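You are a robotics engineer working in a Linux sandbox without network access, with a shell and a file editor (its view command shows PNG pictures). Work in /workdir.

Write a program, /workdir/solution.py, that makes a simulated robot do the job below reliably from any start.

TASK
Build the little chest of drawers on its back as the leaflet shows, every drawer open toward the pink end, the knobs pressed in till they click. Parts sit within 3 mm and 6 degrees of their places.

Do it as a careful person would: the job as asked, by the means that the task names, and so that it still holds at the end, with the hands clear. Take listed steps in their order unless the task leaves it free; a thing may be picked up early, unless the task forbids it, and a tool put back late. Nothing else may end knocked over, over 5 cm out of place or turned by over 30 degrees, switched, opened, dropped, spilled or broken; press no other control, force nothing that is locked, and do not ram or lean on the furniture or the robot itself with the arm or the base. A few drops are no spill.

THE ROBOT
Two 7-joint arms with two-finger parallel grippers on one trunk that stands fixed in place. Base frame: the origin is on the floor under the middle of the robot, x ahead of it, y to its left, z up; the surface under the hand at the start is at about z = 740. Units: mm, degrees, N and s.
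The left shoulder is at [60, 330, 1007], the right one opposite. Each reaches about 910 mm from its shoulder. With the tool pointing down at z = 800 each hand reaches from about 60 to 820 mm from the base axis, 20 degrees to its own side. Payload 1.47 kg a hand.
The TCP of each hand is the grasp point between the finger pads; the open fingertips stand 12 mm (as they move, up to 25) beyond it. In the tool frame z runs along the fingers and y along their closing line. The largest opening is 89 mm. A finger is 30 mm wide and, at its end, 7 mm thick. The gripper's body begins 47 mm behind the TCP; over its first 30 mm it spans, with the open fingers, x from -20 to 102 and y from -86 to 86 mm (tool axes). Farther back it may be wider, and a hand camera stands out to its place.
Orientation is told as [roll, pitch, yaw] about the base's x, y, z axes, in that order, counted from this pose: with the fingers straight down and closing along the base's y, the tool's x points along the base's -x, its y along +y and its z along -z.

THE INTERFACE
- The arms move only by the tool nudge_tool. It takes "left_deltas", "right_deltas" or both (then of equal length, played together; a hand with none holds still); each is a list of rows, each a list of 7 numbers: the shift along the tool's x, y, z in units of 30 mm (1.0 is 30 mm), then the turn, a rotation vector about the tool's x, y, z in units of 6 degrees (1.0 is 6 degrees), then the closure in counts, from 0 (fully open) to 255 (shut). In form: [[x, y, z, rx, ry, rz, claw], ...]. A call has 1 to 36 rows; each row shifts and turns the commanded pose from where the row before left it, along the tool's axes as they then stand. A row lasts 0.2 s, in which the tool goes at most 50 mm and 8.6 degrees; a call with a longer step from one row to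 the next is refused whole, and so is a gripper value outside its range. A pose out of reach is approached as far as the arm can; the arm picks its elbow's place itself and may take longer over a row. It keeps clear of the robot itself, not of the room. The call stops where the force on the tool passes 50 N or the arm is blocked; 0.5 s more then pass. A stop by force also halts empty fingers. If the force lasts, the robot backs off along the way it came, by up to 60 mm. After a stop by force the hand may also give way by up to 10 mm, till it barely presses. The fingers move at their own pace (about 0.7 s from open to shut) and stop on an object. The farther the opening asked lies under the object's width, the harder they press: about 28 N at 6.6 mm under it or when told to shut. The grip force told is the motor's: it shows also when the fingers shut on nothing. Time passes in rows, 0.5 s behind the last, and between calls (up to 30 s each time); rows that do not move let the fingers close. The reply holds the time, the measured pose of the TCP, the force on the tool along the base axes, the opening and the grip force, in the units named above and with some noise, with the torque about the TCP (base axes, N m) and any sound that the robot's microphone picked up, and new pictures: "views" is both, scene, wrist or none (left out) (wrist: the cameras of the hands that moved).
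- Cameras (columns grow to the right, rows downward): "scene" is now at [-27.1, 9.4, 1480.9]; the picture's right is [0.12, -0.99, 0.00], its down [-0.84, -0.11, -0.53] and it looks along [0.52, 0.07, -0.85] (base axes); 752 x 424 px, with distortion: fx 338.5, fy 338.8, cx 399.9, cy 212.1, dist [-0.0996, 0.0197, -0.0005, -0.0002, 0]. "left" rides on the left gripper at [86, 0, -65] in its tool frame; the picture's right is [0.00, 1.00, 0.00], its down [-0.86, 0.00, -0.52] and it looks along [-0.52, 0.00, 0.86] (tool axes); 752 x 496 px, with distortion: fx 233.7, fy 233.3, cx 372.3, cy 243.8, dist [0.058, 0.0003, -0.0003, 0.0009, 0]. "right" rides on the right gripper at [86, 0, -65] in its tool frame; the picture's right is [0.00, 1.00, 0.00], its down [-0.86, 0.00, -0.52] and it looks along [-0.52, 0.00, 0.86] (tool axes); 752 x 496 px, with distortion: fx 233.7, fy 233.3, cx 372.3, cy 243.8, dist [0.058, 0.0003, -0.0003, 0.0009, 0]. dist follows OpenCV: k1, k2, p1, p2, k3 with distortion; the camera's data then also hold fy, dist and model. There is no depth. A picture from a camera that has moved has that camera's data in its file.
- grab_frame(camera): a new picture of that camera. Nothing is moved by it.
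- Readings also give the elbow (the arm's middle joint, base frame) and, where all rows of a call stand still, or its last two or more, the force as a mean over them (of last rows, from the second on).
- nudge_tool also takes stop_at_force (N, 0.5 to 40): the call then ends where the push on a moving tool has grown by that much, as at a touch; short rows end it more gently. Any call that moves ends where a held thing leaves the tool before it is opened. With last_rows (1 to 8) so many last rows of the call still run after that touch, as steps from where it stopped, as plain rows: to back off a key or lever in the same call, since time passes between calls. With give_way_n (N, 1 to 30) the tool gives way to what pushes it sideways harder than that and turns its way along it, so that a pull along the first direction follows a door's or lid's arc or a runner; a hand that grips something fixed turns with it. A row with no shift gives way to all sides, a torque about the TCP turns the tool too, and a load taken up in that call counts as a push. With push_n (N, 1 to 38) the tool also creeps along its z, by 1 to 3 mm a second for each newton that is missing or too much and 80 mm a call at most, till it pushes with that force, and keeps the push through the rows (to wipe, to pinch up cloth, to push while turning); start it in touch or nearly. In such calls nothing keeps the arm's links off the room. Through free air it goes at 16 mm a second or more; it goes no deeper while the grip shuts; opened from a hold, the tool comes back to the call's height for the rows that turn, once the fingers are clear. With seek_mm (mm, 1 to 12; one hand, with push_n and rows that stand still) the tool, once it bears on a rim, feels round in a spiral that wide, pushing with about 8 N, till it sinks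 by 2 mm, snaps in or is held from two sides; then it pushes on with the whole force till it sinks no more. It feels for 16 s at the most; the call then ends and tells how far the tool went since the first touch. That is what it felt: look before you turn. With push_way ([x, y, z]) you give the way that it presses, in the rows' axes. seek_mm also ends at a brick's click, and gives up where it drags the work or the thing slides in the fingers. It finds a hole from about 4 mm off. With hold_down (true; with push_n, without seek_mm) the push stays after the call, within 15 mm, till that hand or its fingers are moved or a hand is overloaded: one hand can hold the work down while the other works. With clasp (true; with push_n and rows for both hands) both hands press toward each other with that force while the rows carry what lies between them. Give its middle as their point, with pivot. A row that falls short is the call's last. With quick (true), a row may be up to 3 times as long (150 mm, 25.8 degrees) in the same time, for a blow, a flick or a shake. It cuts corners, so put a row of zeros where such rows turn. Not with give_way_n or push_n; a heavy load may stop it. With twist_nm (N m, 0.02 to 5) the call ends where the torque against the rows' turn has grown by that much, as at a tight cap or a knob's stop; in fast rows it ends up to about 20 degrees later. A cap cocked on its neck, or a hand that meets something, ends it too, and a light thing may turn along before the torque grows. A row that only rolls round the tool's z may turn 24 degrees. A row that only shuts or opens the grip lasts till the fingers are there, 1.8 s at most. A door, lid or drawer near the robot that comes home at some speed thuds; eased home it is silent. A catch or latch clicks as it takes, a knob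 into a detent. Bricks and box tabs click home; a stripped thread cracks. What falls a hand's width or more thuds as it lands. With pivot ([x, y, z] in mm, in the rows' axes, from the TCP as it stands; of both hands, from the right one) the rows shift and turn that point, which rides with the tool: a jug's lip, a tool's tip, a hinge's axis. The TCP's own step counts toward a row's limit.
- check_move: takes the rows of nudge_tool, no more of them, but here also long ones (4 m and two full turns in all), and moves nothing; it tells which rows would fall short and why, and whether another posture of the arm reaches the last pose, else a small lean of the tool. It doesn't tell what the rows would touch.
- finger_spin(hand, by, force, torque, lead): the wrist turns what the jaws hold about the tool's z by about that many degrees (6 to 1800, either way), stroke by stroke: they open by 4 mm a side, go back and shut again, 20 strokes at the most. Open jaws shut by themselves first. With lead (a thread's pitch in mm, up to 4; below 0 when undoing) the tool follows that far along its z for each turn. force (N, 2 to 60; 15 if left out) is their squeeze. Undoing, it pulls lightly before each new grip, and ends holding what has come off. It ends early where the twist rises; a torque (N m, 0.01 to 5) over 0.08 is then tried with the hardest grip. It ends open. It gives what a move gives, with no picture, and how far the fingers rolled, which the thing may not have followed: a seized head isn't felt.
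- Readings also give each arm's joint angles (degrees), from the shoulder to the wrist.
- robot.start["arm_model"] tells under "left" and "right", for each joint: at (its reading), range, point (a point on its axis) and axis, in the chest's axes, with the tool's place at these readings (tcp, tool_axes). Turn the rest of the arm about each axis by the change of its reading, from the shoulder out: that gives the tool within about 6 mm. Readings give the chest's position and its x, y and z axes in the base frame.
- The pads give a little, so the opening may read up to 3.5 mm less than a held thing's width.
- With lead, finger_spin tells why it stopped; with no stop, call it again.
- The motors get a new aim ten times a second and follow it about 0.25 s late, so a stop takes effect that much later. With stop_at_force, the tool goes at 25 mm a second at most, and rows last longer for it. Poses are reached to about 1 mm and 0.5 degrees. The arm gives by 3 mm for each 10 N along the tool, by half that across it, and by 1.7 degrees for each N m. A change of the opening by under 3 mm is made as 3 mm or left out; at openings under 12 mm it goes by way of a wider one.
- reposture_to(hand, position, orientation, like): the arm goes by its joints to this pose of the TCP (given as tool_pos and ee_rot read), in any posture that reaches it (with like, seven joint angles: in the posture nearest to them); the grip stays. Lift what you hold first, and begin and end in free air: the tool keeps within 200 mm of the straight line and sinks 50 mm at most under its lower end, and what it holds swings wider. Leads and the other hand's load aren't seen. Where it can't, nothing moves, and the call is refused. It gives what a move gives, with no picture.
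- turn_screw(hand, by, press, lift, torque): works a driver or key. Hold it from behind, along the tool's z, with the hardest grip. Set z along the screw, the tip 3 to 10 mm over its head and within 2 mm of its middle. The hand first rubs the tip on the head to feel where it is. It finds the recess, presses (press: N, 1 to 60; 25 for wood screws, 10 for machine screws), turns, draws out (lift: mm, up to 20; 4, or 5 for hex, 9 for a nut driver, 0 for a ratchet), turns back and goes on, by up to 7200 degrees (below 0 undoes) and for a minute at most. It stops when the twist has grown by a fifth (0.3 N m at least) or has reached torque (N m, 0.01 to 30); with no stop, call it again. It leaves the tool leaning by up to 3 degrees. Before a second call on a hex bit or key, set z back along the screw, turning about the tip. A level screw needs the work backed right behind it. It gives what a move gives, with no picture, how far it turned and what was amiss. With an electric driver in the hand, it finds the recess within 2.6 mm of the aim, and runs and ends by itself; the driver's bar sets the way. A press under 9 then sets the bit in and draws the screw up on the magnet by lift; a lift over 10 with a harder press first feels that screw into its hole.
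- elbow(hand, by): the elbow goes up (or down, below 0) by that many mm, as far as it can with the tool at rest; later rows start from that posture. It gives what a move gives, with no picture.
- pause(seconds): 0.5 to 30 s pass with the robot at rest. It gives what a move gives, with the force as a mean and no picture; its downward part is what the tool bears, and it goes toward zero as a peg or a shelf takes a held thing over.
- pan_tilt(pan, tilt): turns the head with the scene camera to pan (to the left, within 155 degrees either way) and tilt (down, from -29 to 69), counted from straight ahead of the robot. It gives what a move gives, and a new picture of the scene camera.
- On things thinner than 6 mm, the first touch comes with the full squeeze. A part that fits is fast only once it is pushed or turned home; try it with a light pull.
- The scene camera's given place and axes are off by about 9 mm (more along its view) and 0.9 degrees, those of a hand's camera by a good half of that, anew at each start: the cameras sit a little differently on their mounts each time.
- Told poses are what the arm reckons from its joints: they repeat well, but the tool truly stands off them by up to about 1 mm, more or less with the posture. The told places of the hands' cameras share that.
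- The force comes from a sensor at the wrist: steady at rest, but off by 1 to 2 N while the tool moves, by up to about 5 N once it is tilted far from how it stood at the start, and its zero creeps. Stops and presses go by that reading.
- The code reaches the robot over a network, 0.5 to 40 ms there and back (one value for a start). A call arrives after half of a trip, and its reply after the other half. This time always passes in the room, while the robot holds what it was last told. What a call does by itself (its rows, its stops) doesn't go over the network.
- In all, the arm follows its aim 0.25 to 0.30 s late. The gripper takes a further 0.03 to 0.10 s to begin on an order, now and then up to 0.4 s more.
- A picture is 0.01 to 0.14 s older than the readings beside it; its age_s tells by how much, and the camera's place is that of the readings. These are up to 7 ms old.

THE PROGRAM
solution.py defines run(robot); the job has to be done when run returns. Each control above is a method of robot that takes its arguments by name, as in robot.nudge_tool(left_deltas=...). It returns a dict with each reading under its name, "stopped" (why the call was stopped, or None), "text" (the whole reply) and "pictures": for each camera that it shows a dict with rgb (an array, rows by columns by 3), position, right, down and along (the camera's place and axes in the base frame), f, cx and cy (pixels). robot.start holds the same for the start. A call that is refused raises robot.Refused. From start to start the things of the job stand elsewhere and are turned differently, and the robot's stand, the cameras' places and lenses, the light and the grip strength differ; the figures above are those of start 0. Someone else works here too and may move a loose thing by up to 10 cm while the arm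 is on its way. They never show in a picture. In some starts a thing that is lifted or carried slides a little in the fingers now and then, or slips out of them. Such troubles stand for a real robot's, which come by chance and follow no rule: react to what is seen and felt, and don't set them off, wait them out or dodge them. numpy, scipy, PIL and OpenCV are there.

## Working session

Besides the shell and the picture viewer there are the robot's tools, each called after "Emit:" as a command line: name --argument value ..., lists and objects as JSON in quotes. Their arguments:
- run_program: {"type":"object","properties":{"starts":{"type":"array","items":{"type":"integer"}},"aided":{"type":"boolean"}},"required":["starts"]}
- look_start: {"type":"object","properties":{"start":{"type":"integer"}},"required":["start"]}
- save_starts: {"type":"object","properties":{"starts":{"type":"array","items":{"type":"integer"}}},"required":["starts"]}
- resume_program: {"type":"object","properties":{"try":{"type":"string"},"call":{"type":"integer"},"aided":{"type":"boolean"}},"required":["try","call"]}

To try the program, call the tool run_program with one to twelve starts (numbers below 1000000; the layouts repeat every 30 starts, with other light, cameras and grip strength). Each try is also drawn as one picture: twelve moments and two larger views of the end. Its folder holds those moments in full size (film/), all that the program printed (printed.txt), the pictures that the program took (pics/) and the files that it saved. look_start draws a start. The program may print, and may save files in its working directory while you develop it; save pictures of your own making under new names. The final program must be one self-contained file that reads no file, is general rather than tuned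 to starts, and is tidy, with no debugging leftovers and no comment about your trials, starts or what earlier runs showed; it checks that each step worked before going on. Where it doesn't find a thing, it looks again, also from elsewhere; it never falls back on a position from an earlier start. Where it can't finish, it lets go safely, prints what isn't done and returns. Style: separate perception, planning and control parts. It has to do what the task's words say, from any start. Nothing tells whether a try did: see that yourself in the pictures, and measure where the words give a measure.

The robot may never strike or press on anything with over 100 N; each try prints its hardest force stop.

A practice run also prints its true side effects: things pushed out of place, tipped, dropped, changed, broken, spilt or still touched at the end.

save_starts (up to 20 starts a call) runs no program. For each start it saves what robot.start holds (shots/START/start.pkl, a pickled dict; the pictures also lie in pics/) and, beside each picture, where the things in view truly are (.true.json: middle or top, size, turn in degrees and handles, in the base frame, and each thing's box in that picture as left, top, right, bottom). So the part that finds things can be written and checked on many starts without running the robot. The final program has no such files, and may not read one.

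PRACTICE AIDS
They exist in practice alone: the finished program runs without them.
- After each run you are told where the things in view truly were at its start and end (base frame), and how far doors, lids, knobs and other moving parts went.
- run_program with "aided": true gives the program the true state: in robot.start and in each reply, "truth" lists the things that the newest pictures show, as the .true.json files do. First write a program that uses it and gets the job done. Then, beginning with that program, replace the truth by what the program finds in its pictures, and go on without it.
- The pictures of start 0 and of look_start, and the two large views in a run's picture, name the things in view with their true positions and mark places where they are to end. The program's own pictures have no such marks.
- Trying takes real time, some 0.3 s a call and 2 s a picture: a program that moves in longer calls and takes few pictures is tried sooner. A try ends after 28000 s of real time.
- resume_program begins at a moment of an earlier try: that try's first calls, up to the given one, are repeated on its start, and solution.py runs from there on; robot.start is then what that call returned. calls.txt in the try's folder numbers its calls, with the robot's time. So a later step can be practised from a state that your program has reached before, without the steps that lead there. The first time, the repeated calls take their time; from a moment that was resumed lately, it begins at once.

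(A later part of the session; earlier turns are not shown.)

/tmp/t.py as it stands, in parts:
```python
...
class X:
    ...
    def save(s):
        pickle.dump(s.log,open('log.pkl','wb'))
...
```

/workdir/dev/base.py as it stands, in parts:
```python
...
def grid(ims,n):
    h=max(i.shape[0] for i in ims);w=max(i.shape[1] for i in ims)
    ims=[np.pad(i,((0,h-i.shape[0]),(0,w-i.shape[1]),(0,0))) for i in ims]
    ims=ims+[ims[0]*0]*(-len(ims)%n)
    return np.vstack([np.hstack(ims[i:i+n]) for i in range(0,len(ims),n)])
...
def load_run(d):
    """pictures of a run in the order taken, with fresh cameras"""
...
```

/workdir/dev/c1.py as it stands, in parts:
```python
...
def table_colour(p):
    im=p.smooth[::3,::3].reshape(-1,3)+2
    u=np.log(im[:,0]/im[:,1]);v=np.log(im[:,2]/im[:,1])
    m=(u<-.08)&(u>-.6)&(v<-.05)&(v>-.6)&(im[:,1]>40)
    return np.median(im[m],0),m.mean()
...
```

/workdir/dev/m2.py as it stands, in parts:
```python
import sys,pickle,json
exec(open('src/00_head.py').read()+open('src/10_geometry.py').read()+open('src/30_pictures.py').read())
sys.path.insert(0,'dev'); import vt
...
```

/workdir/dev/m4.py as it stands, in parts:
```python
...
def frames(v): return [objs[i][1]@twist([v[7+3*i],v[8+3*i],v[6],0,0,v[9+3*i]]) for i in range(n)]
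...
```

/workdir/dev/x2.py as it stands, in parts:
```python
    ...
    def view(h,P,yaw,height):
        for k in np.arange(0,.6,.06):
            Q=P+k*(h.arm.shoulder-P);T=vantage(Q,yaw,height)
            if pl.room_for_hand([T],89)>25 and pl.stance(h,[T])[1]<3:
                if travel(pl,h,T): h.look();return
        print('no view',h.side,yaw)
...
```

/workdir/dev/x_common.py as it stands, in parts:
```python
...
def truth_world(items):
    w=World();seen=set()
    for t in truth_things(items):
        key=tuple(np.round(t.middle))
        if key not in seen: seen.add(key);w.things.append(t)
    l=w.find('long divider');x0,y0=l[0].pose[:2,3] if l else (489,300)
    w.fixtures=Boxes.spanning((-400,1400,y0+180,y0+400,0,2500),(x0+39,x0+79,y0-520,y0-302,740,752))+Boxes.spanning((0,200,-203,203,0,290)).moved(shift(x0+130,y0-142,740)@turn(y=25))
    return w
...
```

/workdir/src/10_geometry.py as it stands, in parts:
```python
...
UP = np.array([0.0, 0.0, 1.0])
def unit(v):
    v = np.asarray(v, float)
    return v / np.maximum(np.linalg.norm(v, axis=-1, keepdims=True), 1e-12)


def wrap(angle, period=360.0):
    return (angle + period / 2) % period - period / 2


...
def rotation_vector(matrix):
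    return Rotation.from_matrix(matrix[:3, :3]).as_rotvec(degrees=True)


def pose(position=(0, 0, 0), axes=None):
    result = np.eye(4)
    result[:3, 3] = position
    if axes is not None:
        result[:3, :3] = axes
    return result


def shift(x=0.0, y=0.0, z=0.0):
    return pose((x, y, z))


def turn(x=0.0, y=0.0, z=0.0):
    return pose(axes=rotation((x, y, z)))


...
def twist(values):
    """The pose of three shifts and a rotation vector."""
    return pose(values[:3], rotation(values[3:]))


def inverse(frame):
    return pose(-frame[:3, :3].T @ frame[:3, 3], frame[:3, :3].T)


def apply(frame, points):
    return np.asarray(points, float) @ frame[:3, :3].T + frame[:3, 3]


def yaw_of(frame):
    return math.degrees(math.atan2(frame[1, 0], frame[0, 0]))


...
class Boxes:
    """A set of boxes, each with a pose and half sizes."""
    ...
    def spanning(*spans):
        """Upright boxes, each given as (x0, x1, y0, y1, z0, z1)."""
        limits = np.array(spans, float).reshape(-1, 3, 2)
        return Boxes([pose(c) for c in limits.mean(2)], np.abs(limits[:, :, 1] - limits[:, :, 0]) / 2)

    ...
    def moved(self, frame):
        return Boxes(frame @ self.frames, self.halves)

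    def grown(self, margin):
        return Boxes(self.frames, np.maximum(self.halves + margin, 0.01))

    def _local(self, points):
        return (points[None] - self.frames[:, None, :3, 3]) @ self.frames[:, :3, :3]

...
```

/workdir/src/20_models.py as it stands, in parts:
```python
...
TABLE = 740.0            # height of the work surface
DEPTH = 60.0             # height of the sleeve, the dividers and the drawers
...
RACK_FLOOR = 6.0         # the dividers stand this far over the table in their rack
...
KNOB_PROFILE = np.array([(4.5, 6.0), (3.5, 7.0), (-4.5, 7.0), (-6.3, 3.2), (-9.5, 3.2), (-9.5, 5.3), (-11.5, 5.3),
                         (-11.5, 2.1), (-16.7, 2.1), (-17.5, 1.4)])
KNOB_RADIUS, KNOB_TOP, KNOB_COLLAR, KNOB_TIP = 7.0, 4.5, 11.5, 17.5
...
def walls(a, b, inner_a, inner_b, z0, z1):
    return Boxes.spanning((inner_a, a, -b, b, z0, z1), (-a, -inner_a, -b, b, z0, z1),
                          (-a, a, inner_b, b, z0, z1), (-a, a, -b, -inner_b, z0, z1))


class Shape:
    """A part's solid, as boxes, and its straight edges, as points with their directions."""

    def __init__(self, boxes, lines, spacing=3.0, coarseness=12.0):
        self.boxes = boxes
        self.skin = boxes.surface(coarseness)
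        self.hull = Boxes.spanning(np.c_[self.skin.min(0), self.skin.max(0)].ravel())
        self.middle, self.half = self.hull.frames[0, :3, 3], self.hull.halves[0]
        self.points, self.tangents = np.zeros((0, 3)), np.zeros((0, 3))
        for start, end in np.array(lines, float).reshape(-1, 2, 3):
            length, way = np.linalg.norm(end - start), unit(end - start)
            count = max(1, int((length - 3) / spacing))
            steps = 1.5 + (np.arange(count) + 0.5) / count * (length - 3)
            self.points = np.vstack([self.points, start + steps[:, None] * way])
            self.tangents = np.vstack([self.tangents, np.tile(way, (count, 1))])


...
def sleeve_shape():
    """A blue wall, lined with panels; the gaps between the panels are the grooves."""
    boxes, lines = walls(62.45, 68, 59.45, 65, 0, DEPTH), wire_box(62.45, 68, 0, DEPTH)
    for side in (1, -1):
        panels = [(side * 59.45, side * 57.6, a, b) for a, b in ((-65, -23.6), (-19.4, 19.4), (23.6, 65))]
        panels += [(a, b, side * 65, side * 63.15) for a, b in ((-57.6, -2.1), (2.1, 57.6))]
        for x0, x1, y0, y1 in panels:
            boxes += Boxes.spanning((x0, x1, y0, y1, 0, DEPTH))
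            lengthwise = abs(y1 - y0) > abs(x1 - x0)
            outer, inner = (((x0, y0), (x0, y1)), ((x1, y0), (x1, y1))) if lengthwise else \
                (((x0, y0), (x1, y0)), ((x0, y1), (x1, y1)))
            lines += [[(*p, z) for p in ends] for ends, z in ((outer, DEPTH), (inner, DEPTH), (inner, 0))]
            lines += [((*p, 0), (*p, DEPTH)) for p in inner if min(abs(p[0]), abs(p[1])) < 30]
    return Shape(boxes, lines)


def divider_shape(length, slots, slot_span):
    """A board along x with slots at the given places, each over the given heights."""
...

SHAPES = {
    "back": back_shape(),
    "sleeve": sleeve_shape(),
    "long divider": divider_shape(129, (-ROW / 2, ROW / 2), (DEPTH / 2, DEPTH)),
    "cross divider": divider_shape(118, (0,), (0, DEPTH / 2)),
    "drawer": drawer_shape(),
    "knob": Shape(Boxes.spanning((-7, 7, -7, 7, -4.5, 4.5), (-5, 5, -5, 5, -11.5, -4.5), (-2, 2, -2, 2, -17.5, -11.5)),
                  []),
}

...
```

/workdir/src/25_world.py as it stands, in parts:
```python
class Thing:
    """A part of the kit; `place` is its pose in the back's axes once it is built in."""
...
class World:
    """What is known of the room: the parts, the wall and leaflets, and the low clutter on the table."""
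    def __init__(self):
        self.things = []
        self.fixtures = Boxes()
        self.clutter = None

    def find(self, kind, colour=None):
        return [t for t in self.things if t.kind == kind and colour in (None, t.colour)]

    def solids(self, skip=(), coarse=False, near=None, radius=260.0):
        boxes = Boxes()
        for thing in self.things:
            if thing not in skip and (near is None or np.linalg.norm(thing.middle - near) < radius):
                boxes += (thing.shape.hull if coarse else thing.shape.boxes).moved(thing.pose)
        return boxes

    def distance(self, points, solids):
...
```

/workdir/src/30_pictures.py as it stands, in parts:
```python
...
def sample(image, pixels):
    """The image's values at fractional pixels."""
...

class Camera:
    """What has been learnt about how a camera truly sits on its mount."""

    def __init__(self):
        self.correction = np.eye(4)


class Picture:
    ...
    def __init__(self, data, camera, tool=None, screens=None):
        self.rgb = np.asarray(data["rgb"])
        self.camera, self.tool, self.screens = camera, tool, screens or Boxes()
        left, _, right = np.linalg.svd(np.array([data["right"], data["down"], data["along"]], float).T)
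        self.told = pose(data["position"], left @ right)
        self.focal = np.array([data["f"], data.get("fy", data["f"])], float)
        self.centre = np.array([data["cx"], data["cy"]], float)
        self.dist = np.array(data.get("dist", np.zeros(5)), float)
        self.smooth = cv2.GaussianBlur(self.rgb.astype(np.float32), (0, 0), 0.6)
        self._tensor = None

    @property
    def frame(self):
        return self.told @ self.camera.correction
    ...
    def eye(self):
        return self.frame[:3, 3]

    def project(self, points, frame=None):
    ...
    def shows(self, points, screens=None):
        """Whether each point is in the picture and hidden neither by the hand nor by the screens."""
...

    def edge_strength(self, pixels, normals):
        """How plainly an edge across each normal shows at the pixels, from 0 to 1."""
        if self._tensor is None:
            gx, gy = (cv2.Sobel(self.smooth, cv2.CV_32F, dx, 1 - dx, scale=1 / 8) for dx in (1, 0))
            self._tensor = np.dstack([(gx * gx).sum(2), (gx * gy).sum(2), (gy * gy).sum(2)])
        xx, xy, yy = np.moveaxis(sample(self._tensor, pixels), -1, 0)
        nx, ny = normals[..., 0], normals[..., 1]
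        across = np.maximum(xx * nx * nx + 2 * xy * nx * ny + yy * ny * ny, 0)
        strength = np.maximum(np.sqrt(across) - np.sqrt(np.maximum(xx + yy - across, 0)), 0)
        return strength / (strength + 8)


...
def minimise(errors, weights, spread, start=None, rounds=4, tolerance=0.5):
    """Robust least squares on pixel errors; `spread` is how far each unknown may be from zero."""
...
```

View /workdir/v/a.png

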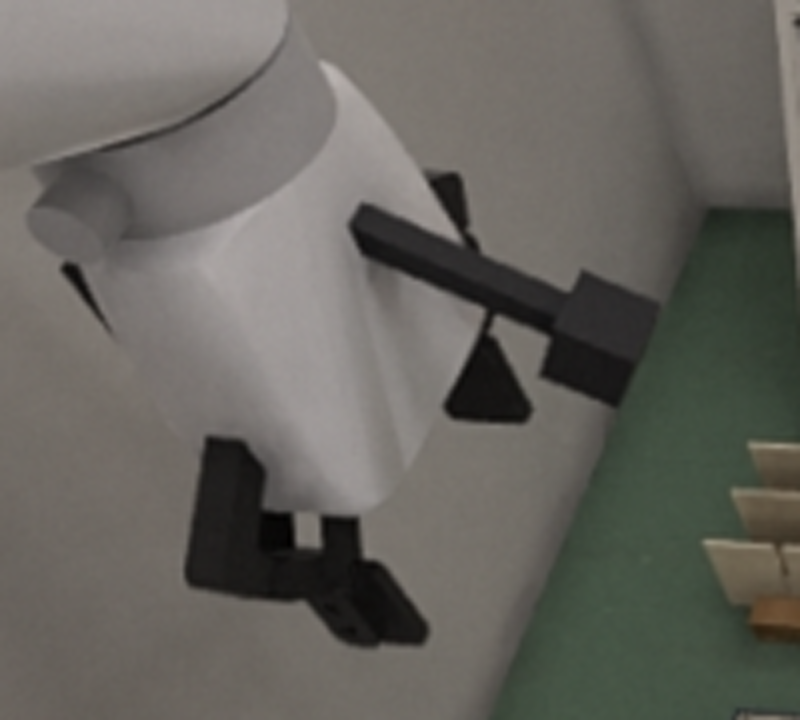

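```bash
cd /workdir && python3 - <<'E'
s=open('src/30_pictures.py').read()
s=s.replace('''class Camera:
    """What has been learnt about how a camera truly sits on its mount."""

    def __init__(self):
        self.correction = np.eye(4)
''','''# Each paint is a line of hues (log red/green, log blue/green, counted from the table's), with a tolerance
# and the least brightness (log, counted from the table's).
PAINTS = {
    "table": ((0.0, 0.0), (0.0, 0.01), 0.06, -1.6),
    "pink": ((0.5, 0.2), (0.8, 0.27), 0.09, -2.0),
    "white": ((0.17, 0.1), (0.24, 0.14), 0.045, -0.7),
    "teal": ((-0.3, 0.13), (-1.2, 0.22), 0.1, -2.2),
    "blue": ((0.05, 0.35), (-0.2, 0.9), 0.12, -2.2),
    "board": ((0.25, 0.02), (0.33, -0.08), 0.045, -1.4),
    "gold": ((0.38, -0.36), (0.52, -0.8), 0.08, -1.4),
    "brass": ((0.36, -0.5), (0.55, -1.5), 0.17, -2.2),
}


class Camera:
    """What has been learnt about a camera: how it truly sits on its mount, and the table's colour in its pictures."""

    def __init__(self):
        self.correction = np.eye(4)
        self.table_colour = np.log([100.0, 120.0, 101.0])

    def balance(self, logs):
        """Takes the table's colour from a picture that shows enough of it."""
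        logs = logs[::4, ::4].reshape(-1, 3)
        hues = logs[:, ::2] - logs[:, 1:2]
        green = (np.abs(hues.sum(1) + 0.36) < 0.15) & (np.abs(hues[:, 0] - hues[:, 1]) < 0.45) & (logs[:, 1] > 3.7)
        if green.mean() > 0.08:
            hue = np.median(hues[green], 0)
            green &= np.linalg.norm(hues - hue, axis=1) < 0.07
            self.table_colour = np.median(logs[green, 1]) + np.insert(np.median(hues[green], 0), 1, 0)
''')
s=s.replace('''        self._tensor = None

    @property
    def frame''','''        logs = np.log(self.smooth + 2)
        camera.balance(logs)
        logs -= camera.table_colour.astype(np.float32)
        self.hues, self.brightness = logs[..., ::2] - logs[..., 1:2], logs.max(2)
        self._tensor = None

    @property
    def frame''')
s=s.replace('''    def edge_strength(self''','''    def painted(self, pixels, paints):
        """How surely each pixel shows one of the paints, from 0 to 1."""
        hues, brightness = sample(self.hues, pixels), sample(self.brightness, pixels)
        result = np.zeros(brightness.shape)
        for paint in paints:
            start, end, tolerance, darkest = PAINTS[paint]
            way, offset = np.subtract(end, start), hues - start
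            distance = np.linalg.norm(offset - np.clip(offset @ way / (way @ way), 0, 1)[..., None] * way, axis=-1)
            result = np.maximum(result, np.clip(np.minimum(3 - 2 * distance / tolerance,
                                                           (brightness - darkest) * 4), 0, 1))
        return result

    def edge_strength(self''')
open('src/30_pictures.py','w').write(s)
E
cat >> dev/base.py <<'E'
PCOL=dict(table=(0,90,0),pink=(255,100,200),white=(255,255,255),teal=(0,220,220),blue=(40,40,255),board=(200,180,120),brass=(255,60,0),gold=(255,220,0))
def paintview(p):
    h,w=p.rgb.shape[:2];px=np.stack(np.meshgrid(np.arange(w),np.arange(h)),-1).astype(np.float32);o=np.zeros((h,w,3))
    for k,c in PCOL.items():
        m=p.painted(px,[k])[...,None];o=o*(1-m)+m*c
    return o.astype(np.uint8)
E
python3 - <<'E'
exec(open('dev/base.py').read())
ims=[]
for s,ix in ((27,(0,1,7)),(2,(0,1,8)),(12,(0,2,6))):
    P,cams,tr=load_run(f'runs/008_start{s}');ims+=[cv2.resize(paintview(P[i]),None,fx=.85,fy=.85,interpolation=cv2.INTER_AREA) for i in ix]
vt.save('v/a.png',grid(ims,3))
E
```

```text
(no output)
```

View /workdir/v/a.png

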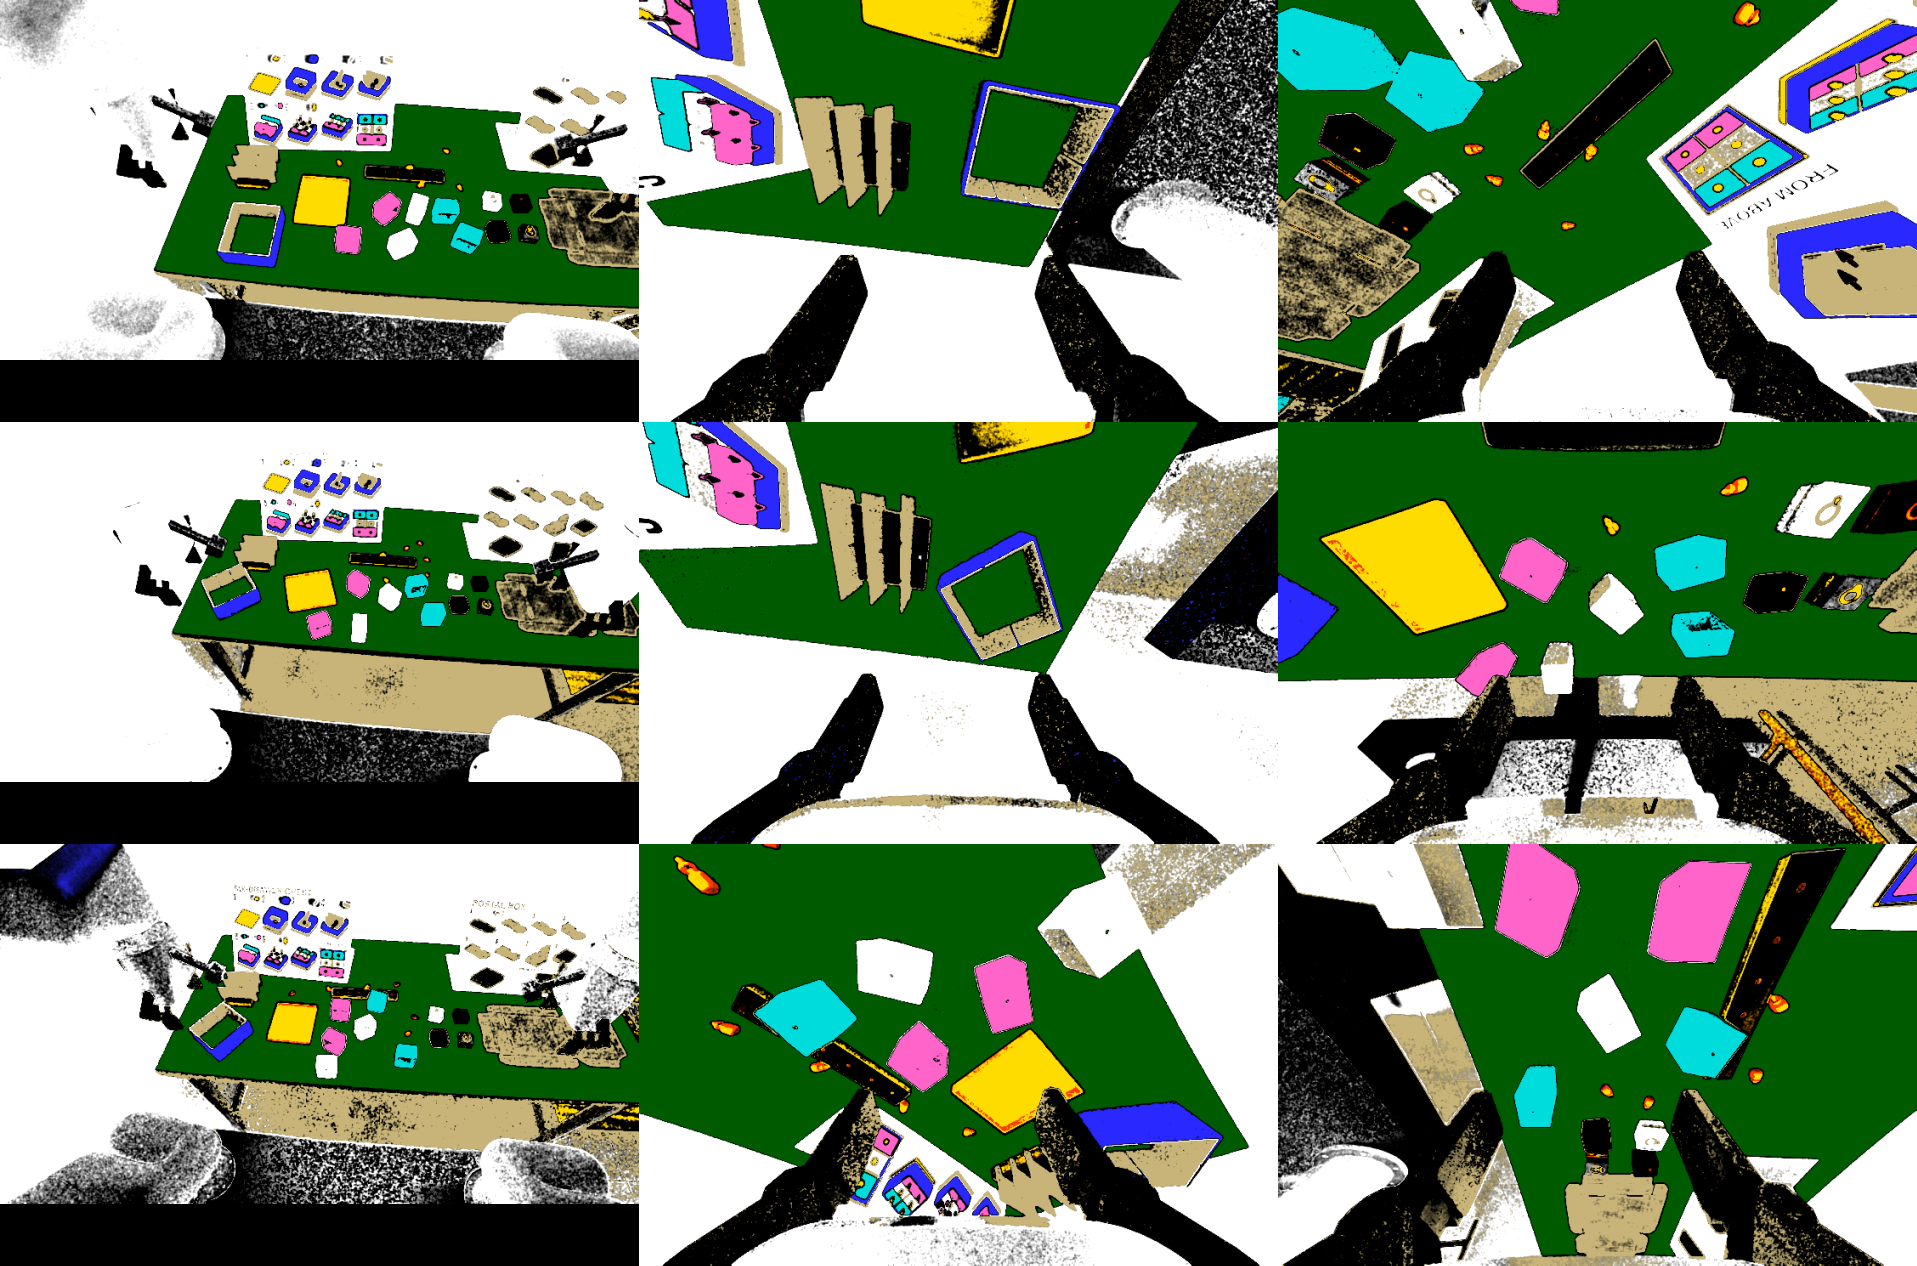

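```bash
cd /workdir && python3 - <<'E'
s=open('src/30_pictures.py').read()
s=s.replace('''    "white": ((0.17, 0.1), (0.24, 0.14), 0.045, -0.7),
''','''    "white": ((0.17, 0.11), (0.26, 0.11), 0.05, -0.8),
''').replace('''    "board": ((0.25, 0.02), (0.33, -0.08), 0.045, -1.4),
    "gold": ((0.38, -0.36), (0.52, -0.8), 0.08, -1.4),
''','''    "board": ((0.23, 0.0), (0.32, -0.07), 0.055, -1.4),
    "gold": ((0.34, -0.26), (0.52, -0.8), 0.08, -1.4),
''')
s=s.replace('''        self._tensor = None

    @property
    def frame''','''        self._tensor = self._robot = None

    @property
    def frame''')
s=s.replace('''    def painted(self''','''    def cover(self, boxes):
        """A mask of the pixels that these boxes fill."""
        mask = np.zeros(self.rgb.shape[:2], np.uint8)
        lattice = np.array(list(itertools.product(np.linspace(-1, 1, 6), repeat=3)))
        for frame, half in zip(boxes.frames, boxes.halves):
            points = apply(frame, lattice * half)
            local = apply(inverse(self.frame), points)
            points = points[local[:, 2] > 0.3 * np.abs(local[:, :2]).max(1) + 2]
            if len(points):
                cv2.fillConvexPoly(mask, cv2.convexHull(np.round(self.project(points)).astype(np.int32)), 1)
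        return mask

    def open_pixels(self, boxes):
        """A mask of the pixels that neither the robot nor these boxes fill."""
        if self._robot is None or self._robot[0] is not self.camera.correction:
            self._robot = self.camera.correction, cv2.dilate(self.cover(self.screens), np.ones((7, 7)))
        mask = (1 - (self._robot[1] | self.cover(boxes))).astype(np.float32)
        mask[[0, 1, -2, -1]] = mask[:, [0, 1, -2, -1]] = 0
        return mask

    def witness(self, points, paints, open_pixels):
        """For each point: how surely the picture has one of the paints there, and whether it is in open view."""
        pixels = self.project(points)
        seen = sample(open_pixels, pixels) * ((points - self.eye) @ self.frame[:3, 2] > 10)
        return self.painted(pixels, paints) * seen, seen

    def painted(self''')
open('src/30_pictures.py','w').write(s)

s=open('src/20_models.py').read()
s=s.replace('''    """A part's solid, as boxes, and its straight edges, as points with their directions."""

    def __init__(self, boxes, lines, spacing=3.0, coarseness=12.0):''','''    """A part's solid as boxes, its straight edges as points with directions, and convex pieces for its silhouette."""

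    def __init__(self, boxes, lines, spacing=3.0, coarseness=12.0, pieces=None):''')
s=s.replace('''        self.middle, self.half = self.hull.frames[0, :3, 3], self.hull.halves[0]
''','''        self.middle, self.half = self.hull.frames[0, :3, 3], self.hull.halves[0]
        self.pieces = self.hull.corners() if pieces is None else pieces
''')
s=s.replace('''    return Shape(boxes, lines)


def divider_shape''','''    return Shape(boxes, lines, pieces=walls(62.45, 68, 57.6, 63.15, 0, DEPTH).corners())


def divider_shape''')
s=s.replace('''SHAPES = {''','''def knob_shape():
    angles = np.radians(np.arange(0, 360, 18))
    rings = [np.c_[r * np.cos(angles), r * np.sin(angles), np.full(len(angles), z)] for z, r in KNOB_PROFILE]
    boxes = Boxes.spanning((-7, 7, -7, 7, -4.5, 4.5), (-5, 5, -5, 5, -11.5, -4.5), (-2, 2, -2, 2, -17.5, -11.5))
    return Shape(boxes, [], coarseness=7.0, pieces=np.array([np.vstack(pair) for pair in zip(rings, rings[1:])]))


SHAPES = {''')
s=s.replace('''    "knob": Shape(Boxes.spanning((-7, 7, -7, 7, -4.5, 4.5), (-5, 5, -5, 5, -11.5, -4.5), (-2, 2, -2, 2, -17.5, -11.5)),
                  []),
''','''    "knob": knob_shape(),
''')
open('src/20_models.py','w').write(s)
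s=open('src/10_geometry.py').read()
s=s.replace('''    def _local(self''','''    def corners(self):
        signs = np.array(list(itertools.product((-1, 1), repeat=3)))
        return np.array([apply(frame, signs * half) for frame, half in zip(self.frames, self.halves)])

    def _local(self''')
open('src/10_geometry.py','w').write(s)
E
cat > src/35_room.py <<'E'

# ======================================================================================
# Perception: the room
# ======================================================================================

LEAFLET_LEAN, LEAFLET_LENGTH = 20.0, 290.0
CLUTTER_HEIGHT = 48.0


class Grid:
    """Square cells over the table, indexed [x, y]."""

    def __init__(self, cell, x=(160.0, 1000.0), y=(-640.0, 680.0)):
        self.cell, self.origin = cell, np.array([x[0], y[0]])
        self.xs, self.ys = np.arange(x[0], x[1] + cell / 2, cell), np.arange(y[0], y[1] + cell / 2, cell)

    @staticmethod
    def around(centre, reach, cell):
        reach = math.ceil(reach / cell) * cell
        return Grid(cell, (centre[0] - reach, centre[0] + reach), (centre[1] - reach, centre[1] + reach))

    def at(self, height):
        return np.stack([*np.meshgrid(self.xs, self.ys, indexing="ij"), np.full((len(self.xs), len(self.ys)), height)], -1)


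def tally(pictures, points, paints, boxes):
    """For each point: in how many pictures it has one of the paints, and how many have it in open view."""
    results = [p.witness(points, paints, p.open_pixels(boxes)) for p in pictures]
    return np.sum(results, 0)


def measure_room(pictures):
    """The table's extent (x0, x1, y0, y1), and boxes for the walls and the leaflets that stand on it."""
    grid = Grid(4.0)
    points = grid.at(TABLE)
    bare = ndimage.binary_opening(tally(pictures, points, ["table"], Boxes())[0] > 0.9, np.ones((3, 3)))
    xs, ys = grid.xs[bare.sum(1) > 25], grid.ys[bare.sum(0) > 25]
    if not len(xs) or not len(ys):
        return None, Boxes()
    extent = xs[0], xs[-1], ys[0], ys[-1]
    fixtures = Boxes.spanning((-600, 1500, ys[-1], ys[-1] + 300, 0, 2500), (xs[-1], xs[-1] + 300, -1500, 1500, 0, 2500))
    paper = (tally(pictures, points, ["white"], Boxes())[0] > 0.9) & ~bare
    paper = ndimage.binary_fill_holes(ndimage.binary_closing(paper, np.ones((3, 3)))) & ~bare
    paper &= (points[..., 0] > xs[0] + 100) & (points[..., 0] < xs[-1] - 20) & (points[..., 1] < ys[-1] - 20)
    labels, count = ndimage.label(ndimage.binary_opening(paper, np.ones((15, 30))))
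    for label in range(1, count + 1):
        cells = points[labels == label]
        foot = cells[:, 0].min()
        sides = cells[cells[:, 0] < foot + 100, 1]
        card = Boxes.spanning((0, 400, sides.min() - 5, sides.max() + 5, -100, LEAFLET_LENGTH))
        fixtures += card.moved(shift(foot - 3, 0, TABLE) @ turn(y=LEAFLET_LEAN))
    return extent, fixtures


class Clutter:
    """Whatever else stands on the table, as a field of distances. Space is free where bare table shows through it."""

    def __init__(self, pictures, world):
        self.grid = Grid(3.0)
        known = world.solids(pieces=True).grown(2.5)
        masks = [p.open_pixels(known) for p in pictures]
        points = self.grid.at(TABLE)

        def counts(places):
            return np.sum([p.witness(places, ["table"], m) for p, m in zip(pictures, masks)], 0)

        bare, seen = counts(points)
        filled = (bare < 0.6) & (seen > 0.9) & world.on_table(points) & (world.fixtures.distance(
            points.reshape(-1, 3)).reshape(bare.shape) > 0)
        filled = ndimage.binary_opening(filled, np.ones((2, 2)))
        levels = np.arange(0, CLUTTER_HEIGHT + 40, self.grid.cell)
        solid = np.zeros(filled.shape + levels.shape, bool)
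        for k, level in enumerate(levels[levels <= CLUTTER_HEIGHT]):
            if filled.any():
                filled[filled] = counts(points[filled] + level * UP)[0] < 0.6
            solid[:, :, k] = filled
        solid[0, 0, 0] = True
        self.field = ndimage.distance_transform_edt(~solid, self.grid.cell).astype(np.float32) - self.grid.cell / 2

    def distance(self, points):
        cells = (points - (*self.grid.origin, TABLE)) / self.grid.cell
        inside = np.clip(cells, 0, np.array(self.field.shape) - 1)
        return (ndimage.map_coordinates(self.field, inside.T, order=1)
                + np.maximum(cells[:, 2] - inside[:, 2], 0) * self.grid.cell * 0.8)
E
python3 - <<'E'
s=open('/workdir/src/25_world.py').read()
s=s.replace('''        self.things = []
        self.fixtures = Boxes()
        self.clutter = None
''','''        self.things = []
        self.extent, self.fixtures, self.clutter = None, Boxes(), None

    def on_table(self, points, margin=0.0):
        x0, x1, y0, y1 = np.array(self.extent) + margin * np.array([1, -1, 1, -1])
        return (points[..., 0] > x0) & (points[..., 0] < x1) & (points[..., 1] > y0) & (points[..., 1] < y1)
''')
s=s.replace('''    def solids(self, skip=(), coarse=False, near=None, radius=260.0):
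        boxes = Boxes()
        for thing in self.things:
            if thing not in skip and (near is None or np.linalg.norm(thing.middle - near) < radius):
                boxes += (thing.shape.hull if coarse else thing.shape.boxes).moved(thing.pose)
        return boxes
''','''    def solids(self, skip=(), coarse=False, near=None):
        """The boxes of the things, or their hulls if `coarse`; with `near`, only of those round that point."""
        boxes = Boxes()
        for thing in self.things:
            if thing not in skip and (near is None or np.linalg.norm(thing.middle - near) < 260):
                boxes += (thing.shape.hull if coarse else thing.shape.boxes).moved(thing.pose)
        return boxes
''')
open('/workdir/src/25_world.py','w').write(s)
s=open('/workdir/src/35_room.py').read()
s=s.replace('world.solids(pieces=True)','world.solids()')
open('/workdir/src/35_room.py','w').write(s)
E
cat > src/40_parts.py <<'E'

# ======================================================================================
# Perception: finding the parts, and calibrating the cameras on them
# ======================================================================================

# How each kind of part can rest: its pose over a spot of the table, and the yaw after which it looks the same.
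UPRIGHT, IN_RACK = (shift(z=TABLE), 180), (shift(z=TABLE + RACK_FLOOR), 180)
FLAT = shift(z=TABLE + 1.5) @ turn(x=90) @ shift(z=-DEPTH / 2), 180
RESTS = {
    "back": [UPRIGHT],
    "sleeve": [UPRIGHT],
    "long divider": [IN_RACK, FLAT],
    "cross divider": [IN_RACK, FLAT],
    "drawer": [UPRIGHT, (shift(z=TABLE + 19) @ turn(x=90) @ shift(z=-DEPTH / 2), 180),
               (shift(z=TABLE + 27) @ turn(y=90) @ shift(z=-DEPTH / 2), 180)],
    "knob": [(shift(z=TABLE + KNOB_RADIUS) @ turn(y=-90), 360), (shift(z=TABLE + KNOB_TOP) @ turn(x=180), 1)],
}


def paints_of(kind, colour=None):
    return {"back": ["gold"], "sleeve": ["blue", "board"], "drawer": [colour], "knob": ["brass"]}.get(kind, ["board"])


def nearest_views(pictures, point, count):
    showing = [p for p in pictures if p.shows(point[None])[0]]
    return sorted(showing, key=lambda p: np.linalg.norm(p.eye - point) / p.focal[0])[:count]


def match_silhouette(pictures, shape, paints, frame, reach, yaws, others, cell=None):
    """Slides and turns a resting shape until its silhouette best fills the paint. Gives the pose and a score up to 1."""
    middle = apply(frame, shape.middle)
    cell = cell or min(np.linalg.norm(shape.half) / 20, 2.5)
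    turned = [pose(middle) @ turn(z=yaw) @ pose(-middle) @ frame for yaw in yaws]
    span = math.ceil(reach / cell)
    total, weight = (np.zeros((len(turned), 2 * span + 1, 2 * span + 1)) for _ in range(2))
    for picture in pictures:
        rays = np.array([apply(f, shape.pieces) for f in turned]) - picture.eye
        if rays[..., 2].max() > -15:
            continue
        shadows = (picture.eye + rays * ((middle[2] - picture.eye[2]) / rays[..., 2:]) - middle)[..., :2] / cell
        size = math.ceil(np.abs(shadows).max()) + 5
        if size > 130:
            continue
        points = Grid.around(middle, (size + span) * cell - 1e-6, cell).at(middle[2])
        paint, seen = (m.astype(np.float32) for m in picture.witness(points, paints, picture.open_pixels(others)))
        for k, shadow in enumerate(shadows):
            inside = np.zeros((2 * size + 1, 2 * size + 1), np.uint8)
            for piece in shadow:
                hull = cv2.convexHull(np.round((piece[:, ::-1] + size) * 16).astype(np.int32))
                cv2.fillConvexPoly(inside, hull, 1, cv2.LINE_8, 4)
            ring = cv2.dilate(inside, cv2.getStructuringElement(cv2.MORPH_ELLIPSE, (7, 7))) - inside
            inside, ring = inside.astype(np.float32) / inside.sum(), ring.astype(np.float32) / ring.sum()
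            visible = cv2.matchTemplate(seen, inside, cv2.TM_CCORR)
            total[k] += cv2.matchTemplate(paint, 2 * inside - 0.6 * ring, cv2.TM_CCORR) - visible
            weight[k] += visible
    k, i, j = np.unravel_index(total.argmax(), total.shape)
    return shift((i - span) * cell, (j - span) * cell) @ turned[k], total[k, i, j] / max(weight[k, i, j], 0.7)


def likely_spots(pictures, shape, paints, rest, world, others):
    """Places on the table where the pictures agree on the paint, the likeliest first."""
    size = np.sort(np.abs(rest[:3, :3]) @ shape.half)[1] * 2
    grid = Grid(min(size / 4, 6.0))
    points = grid.at(apply(rest, shape.middle)[2])
    paint, seen = tally(pictures, points, paints, others)
    usable = world.on_table(points) & (world.fixtures.distance(points.reshape(-1, 3)).reshape(seen.shape) > 5)
    width = max(2, round(0.8 * size / grid.cell))
    merit = ndimage.uniform_filter((paint / (seen + 0.2)) ** 2 * usable, width)
    peaks = (merit == ndimage.maximum_filter(merit, width + 1)) & (merit > 0.06)
    return points[peaks][np.argsort(-merit[peaks])]


def search(pictures, kind, colour, rests, world, skip=(), tries=6):
    """Candidates for parts of one kind that are not yet known, as (score, pose), the best first."""
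    shape, paints = SHAPES[kind], paints_of(kind, colour)
    others = world.solids(skip).grown(1.5)
    found = []
    for rest, period in rests:
        radius = np.linalg.norm(shape.half)
        yaws = np.arange(0, period, np.clip(240 / radius, 3, 15))
        for spot in likely_spots(pictures, shape, paints[:1], rest, world, others)[:tries]:
            frame, views = shift(*(spot - apply(rest, shape.middle))) @ rest, nearest_views(pictures, spot, 4)
            frame, score = match_silhouette(views, shape, paints, frame, 0.6 * radius, yaws, others)
            found.append((score, frame))
    return sorted(found, key=lambda f: -f[0])


def find_hole(picture, place, reach):
    """The pixel of a drawer's hole on the level of `place`, within reach of it; None if it isn't plain to see."""
    def patch(centre, radius, cell):
        points = Grid.around(centre, radius, cell).at(place[2])
        return sample(picture.smooth, picture.project(points)).sum(2) + 1, points

    if not picture.shows(place[None])[0] or unit(picture.eye - place)[2] < 0.35:
        return None
    grey, points = patch(place, reach + 6, 0.5)
    grey = cv2.GaussianBlur(grey, (0, 0), 2.5)
    around = [np.roll(grey, (round(11 * math.cos(a)), round(11 * math.sin(a))), (0, 1)) for a in np.arange(12) * math.pi / 6]
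    darkness = (grey / np.min(around, 0))[12:-12, 12:-12]
    if darkness.min() > 0.85:
        return None
    centre = points[12:-12, 12:-12].reshape(-1, 3)[darkness.argmin()]
    for _ in range(3):
        grey, points = patch(centre, 5.5, 0.25)
        radii = np.linalg.norm(points - centre, axis=2)
        face = np.median(grey[(radii > 4.3) & (radii < 5.5)])
        weights = np.clip((face - grey) / max(face - np.median(grey[radii < 2]), 1) * 1.5 - 0.25, 0, 1) * (radii < 4.3)
        if weights.sum() < 40:
            return None
        centre = np.average(points.reshape(-1, 3), 0, weights.ravel())
    return picture.project(centre) if picture.shows(centre[None])[0] else None


def calibrate_on_holes(pictures, drawers):
    """Adjusts the cameras' mounts and the drawers' places until the holes agree in all the pictures."""
    cameras = list(dict.fromkeys(p.camera for p in pictures))
    holes = np.array([apply(d.pose, DEPTH * UP) for d in drawers])
    values = np.zeros(6 * len(cameras) + 2 * len(holes))

    def unpack(v):
        mounts = {camera: twist(v[6 * k:6 * k + 6]) for k, camera in enumerate(cameras)}
        return mounts, holes + np.pad(v[6 * len(cameras):].reshape(-1, 2), ((0, 0), (0, 1)))

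    for reach, tolerances in ((15.0, (8, 3, 1.5)), (4.0, (1, 0.5, 0.4))):
        sightings = [(p, k, find_hole(p, hole, reach)) for p in pictures for k, hole in enumerate(unpack(values)[1])]
        sightings = [s for s in sightings if s[2] is not None]
        if len(sightings) < 4:
            return 0

        def errors(v, sightings=sightings):
            mounts, places = unpack(v)
            return np.concatenate([p.project(places[k], p.told @ mounts[p.camera]) - uv for p, k, uv in sightings])

        for tolerance in tolerances:
            spread = ([5.0] * 3 + [0.6] * 3) * len(cameras) + [20.0] * holes[:, :2].size
            values = minimise(errors, np.full(2 * len(sightings), 10.0), spread, values, tolerance=tolerance)
        for camera, mount in unpack(values)[0].items():
            camera.correction = mount
    for drawer, before, after in zip(drawers, holes, unpack(values)[1]):
        drawer.pose = pose(after - before) @ drawer.pose
    return int((np.abs(errors(values).reshape(-1, 2)).max(1) < 1).sum())
E
cat > dev/p1.py <<'E'
exec(open('dev/base.py').read())
def cmp(t,T,per=180):
    c=min([u for u in T.things if u.kind==t.kind or ('divider' in u.kind and 'divider' in t.kind)],key=lambda u:np.linalg.norm(u.middle-t.middle))
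    return f"{str(t)[:8]} {(t.middle-c.middle)[:2].round(1)} {wrap(yaw_of(t.pose)-yaw_of(c.pose),per):.0f}"
KIT=[('back',None,1),('sleeve',None,1),('drawer','pink',2),('drawer','teal',2),('drawer','white',2),('long divider',None,1),('cross divider',None,2)]
for d in sys.argv[1:]:
    P,cams,tr=load_run(d);T=truth_world(tr);x0,y0=T.find('long divider')[0].pose[:2,3]
    for pics in ([P[0]],P[1:]):
        w=World();t0=time.time();w.extent,w.fixtures=measure_room(pics)
        print(d,'room',np.array(w.extent)-(x0,x0,y0,y0),[(round(F[0,3]-x0),round(F[1,3]-h[1]-y0),round(F[1,3]+h[1]-y0)) for F,h in zip((w.fixtures.frames@shift(-200,0,-95))[2:],w.fixtures.halves[2:])],round(time.time()-t0,1))
        out=[]
        for kind,col,n in KIT:
            for i in range(n):
                t0=time.time();f=search(pics,kind,col,RESTS[kind][:1],w,tries=3)
                if f: t=Thing(kind,f[0][1],col);w.things.append(t);out.append(cmp(t,T)+f" {[round(float(a[0]),2) for a in f]} {time.time()-t0:.1f}s")
                else: out.append(kind+' none')
        print('  '+'\n  '.join(out))
    n=calibrate_on_holes(P[1:],w.find('drawer'));print(n,[np.r_[c.correction[:3,3],rotation_vector(c.correction)] for c in cams.values()],[cmp(t,T) for t in w.find('drawer')])
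E
python3 dev/p1.py runs/008_start27 runs/008_start12
```

```text
runs/008_start27 room [-277.  363. -940.  180.] [(136, -397, 81)] 0.0Traceback (most recent call last):
  File "/workdir/dev/p1.py", line 14, in <module>
    t0=time.time();f=search(pics,kind,col,RESTS[kind][:1],w,tries=3)
                     ~~~~~~^^^^^^^^^^^^^^^^^^^^^^^^^^^^^^^^^^^^^^^^^
  File "src/40_parts.py", line 83, in search
    frame, score = match_silhouette(views, shape, paints, frame, 0.6 * radius, yaws, others)
                   ~~~~~~~~~~~~~~~~^^^^^^^^^^^^^^^^^^^^^^^^^^^^^^^^^^^^^^^^^^^^^^^^^^^^^^^^^
  File "src/40_parts.py", line 53, in match_silhouette
    visible = cv2.matchTemplate(seen, inside, cv2.TM_CCORR)
cv2.error: OpenCV(4.12.0) /io/opencv/modules/imgproc/src/templmatch.cpp:1168: error: (-215:Assertion failed) (depth == CV_8U || depth == CV_32F) && type == _templ.type() && _img.dims() <= 2 in function 'matchTemplate'
```

```bash
cd /workdir && sed -i 's|inside, ring = inside.astype(np.float32) / inside.sum(), ring.astype(np.float32) / ring.sum()|inside, ring = np.float32(inside / inside.sum()), np.float32(ring / ring.sum())|' src/40_parts.py && python3 dev/p1.py runs/008_start27 runs/008_start12
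```

```text
runs/008_start27 room [-277.  363. -940.  180.] [(136, -397, 81)] 0.0
  back [ 0.5 -7.5] 1 [0.92, 0.92, 0.91] 0.3s
  sleeve [-3.5 -8.5] 3 [0.56] 0.1s
  pink dra [ 1.5 -8.2] 4 [0.84, 0.82, 0.82] 0.1s
  pink dra [ 0.4 -7.5] -2 [0.91, 0.91, 0.9] 0.1s
  teal dra [  2.6 -11.2] -6 [0.74, 0.73, 0.72] 0.1s
  teal dra [  0.4 -10.3] -4 [0.75, 0.74] 0.1s
  white dr [ 294.8 -253.5] -1 [0.66, 0.66, 0.65] 0.1s
  white dr [ 1.7 -9.5] -1 [0.93, 0.92, 0.91] 0.1s
  long div [14. -4.] 8 [0.62, 0.6, 0.6] 0.2s
  cross di [ 3.5 -4. ] 1 [0.79, 0.78, 0.75] 0.2s
  cross di [-127. -847.] 73 [0.12, -0.01, -0.05] 0.2s
runs/008_start27 room [-285.  371. -940.  192.] [(132, -377, 93)] 0.2
  back [0. 3.] 1 [0.83] 0.4s
  sleeve [-1.5  3.5] 0 [0.51] 0.5s
  pink dra [0.8 0. ] -1 [0.87, 0.82] 0.3s
  pink dra [-1.   2.2] 3 [0.82] 0.2s
  teal dra [-0.5 -1.9] 1 [0.81, 0.78] 0.3s
  teal dra [ 2.5 -3.8] -1 [0.79] 0.2s
  white dr [-1.2  1. ] -1 [0.85, 0.49, 0.49] 0.6s
  white dr [438.8  -2.2] 16 [0.5, 0.49, 0.49] 0.6s
  long div [-136.  -865.5] 28 [0.58, 0.58, 0.57] 1.1s
  cross di [9.  4.5] 1 [0.58, 0.24, 0.23] 1.1s
  cross di [ -77.  -834.5] -21 [0.36, 0.24, 0.23] 1.2s
35 [array([0., 0., 0., 0., 0., 0.]), array([ 1.71,  0.1 ,  5.2 ,  0.34,  0.02, -0.12]), array([-0.49, -0.34,  2.66, -0.3 ,  0.01,  0.14])] ['pink dra [0.4 0.5] -1', 'pink dra [0.4 0.4] 3', 'teal dra [0.2 0.4] 1', 'teal dra [ 0.  -0.1] -1', 'white dr [0.3 0.2] -1', 'white dr [438.8  -2.2] 16']
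runs/008_start12 room [-273.  355. -896.  172.] [(112, -965, -719), (116, -369, -7)] 0.0
  back [-2.  -2.5] 2 [0.73, 0.73, 0.72] 0.3s
  sleeve [-3.5 -5. ] -2 [0.6] 0.1s
  pink dra [1.9 0.5] 10 [0.76, 0.74, 0.71] 0.1s
  pink dra [ 2.  -1.1] -4 [0.71, 0.7, -0.22] 0.1s
  teal dra [3.6 0.8] -7 [0.69, 0.69, 0.68] 0.1s
  teal dra [2.2 0.5] 5 [0.78, 0.78, 0.76] 0.1s
  white dr [ 2.4 -1.5] 4 [0.9, 0.89, 0.88] 0.1s
  white dr [315.2 428.6] -60 [0.54, 0.47, 0.37] 0.1s
  long div [  5.  -29.5] -53 [0.52, 0.52, 0.43] 0.2s
  cross di [ -0.5 -15. ] -50 [0.57, 0.51, 0.48] 0.2s
  cross di [-171.  -873.5] -3 [0.51, 0.39, 0.34] 0.2s
runs/008_start12 room [ -285.   359. -1040.   180.] [(-184, -1041, -891), (96, -1041, -799), (124, -369, 97)] 0.2
  back [-2. -3.] 2 [0.73] 0.4s
  sleeve [-2. -6.] 1 [0.59] 0.5s
  pink dra [ 0.5 -0.2] -4 [0.58, 0.55, -0.35] 0.4s
  pink dra [-0.5  1.2] -1 [0.55, -0.35, -0.36] 0.5s
  teal dra [1.2 3. ] -7 [0.66, 0.54] 0.3s
  teal dra [ 3.7 -0.3] -11 [0.54] 0.2s
  white dr [-3.2  3.5] -4 [0.61, 0.57, 0.5] 0.5s
  white dr [-3.6  0.8] -2 [0.57, 0.5, 0.5] 0.6s
  long div [0. 2.] -6 [0.44, 0.08, 0.07] 1.3s
  cross di [-2.5 -4. ] 1 [0.4, 0.07, 0.05] 1.2s
  cross di [  85.  -724.5] 37 [0.14, 0.07, 0.05] 0.9s
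43 [array([0., 0., 0., 0., 0., 0.]), array([-1.46,  2.81, -3.61, -0.2 ,  0.05,  0.1 ]), array([ 3.16,  3.58,  7.15, -0.2 ,  0.53,  0.34])] ['pink dra [-0.5  0.3] -4', 'pink dra [-1.  -0.1] -1', 'teal dra [-0.3  1. ] -7', 'teal dra [-0.7  0.6] -11', 'white dr [-1.2 -0.2] -4', 'white dr [-0.3  0.3] -2']
```

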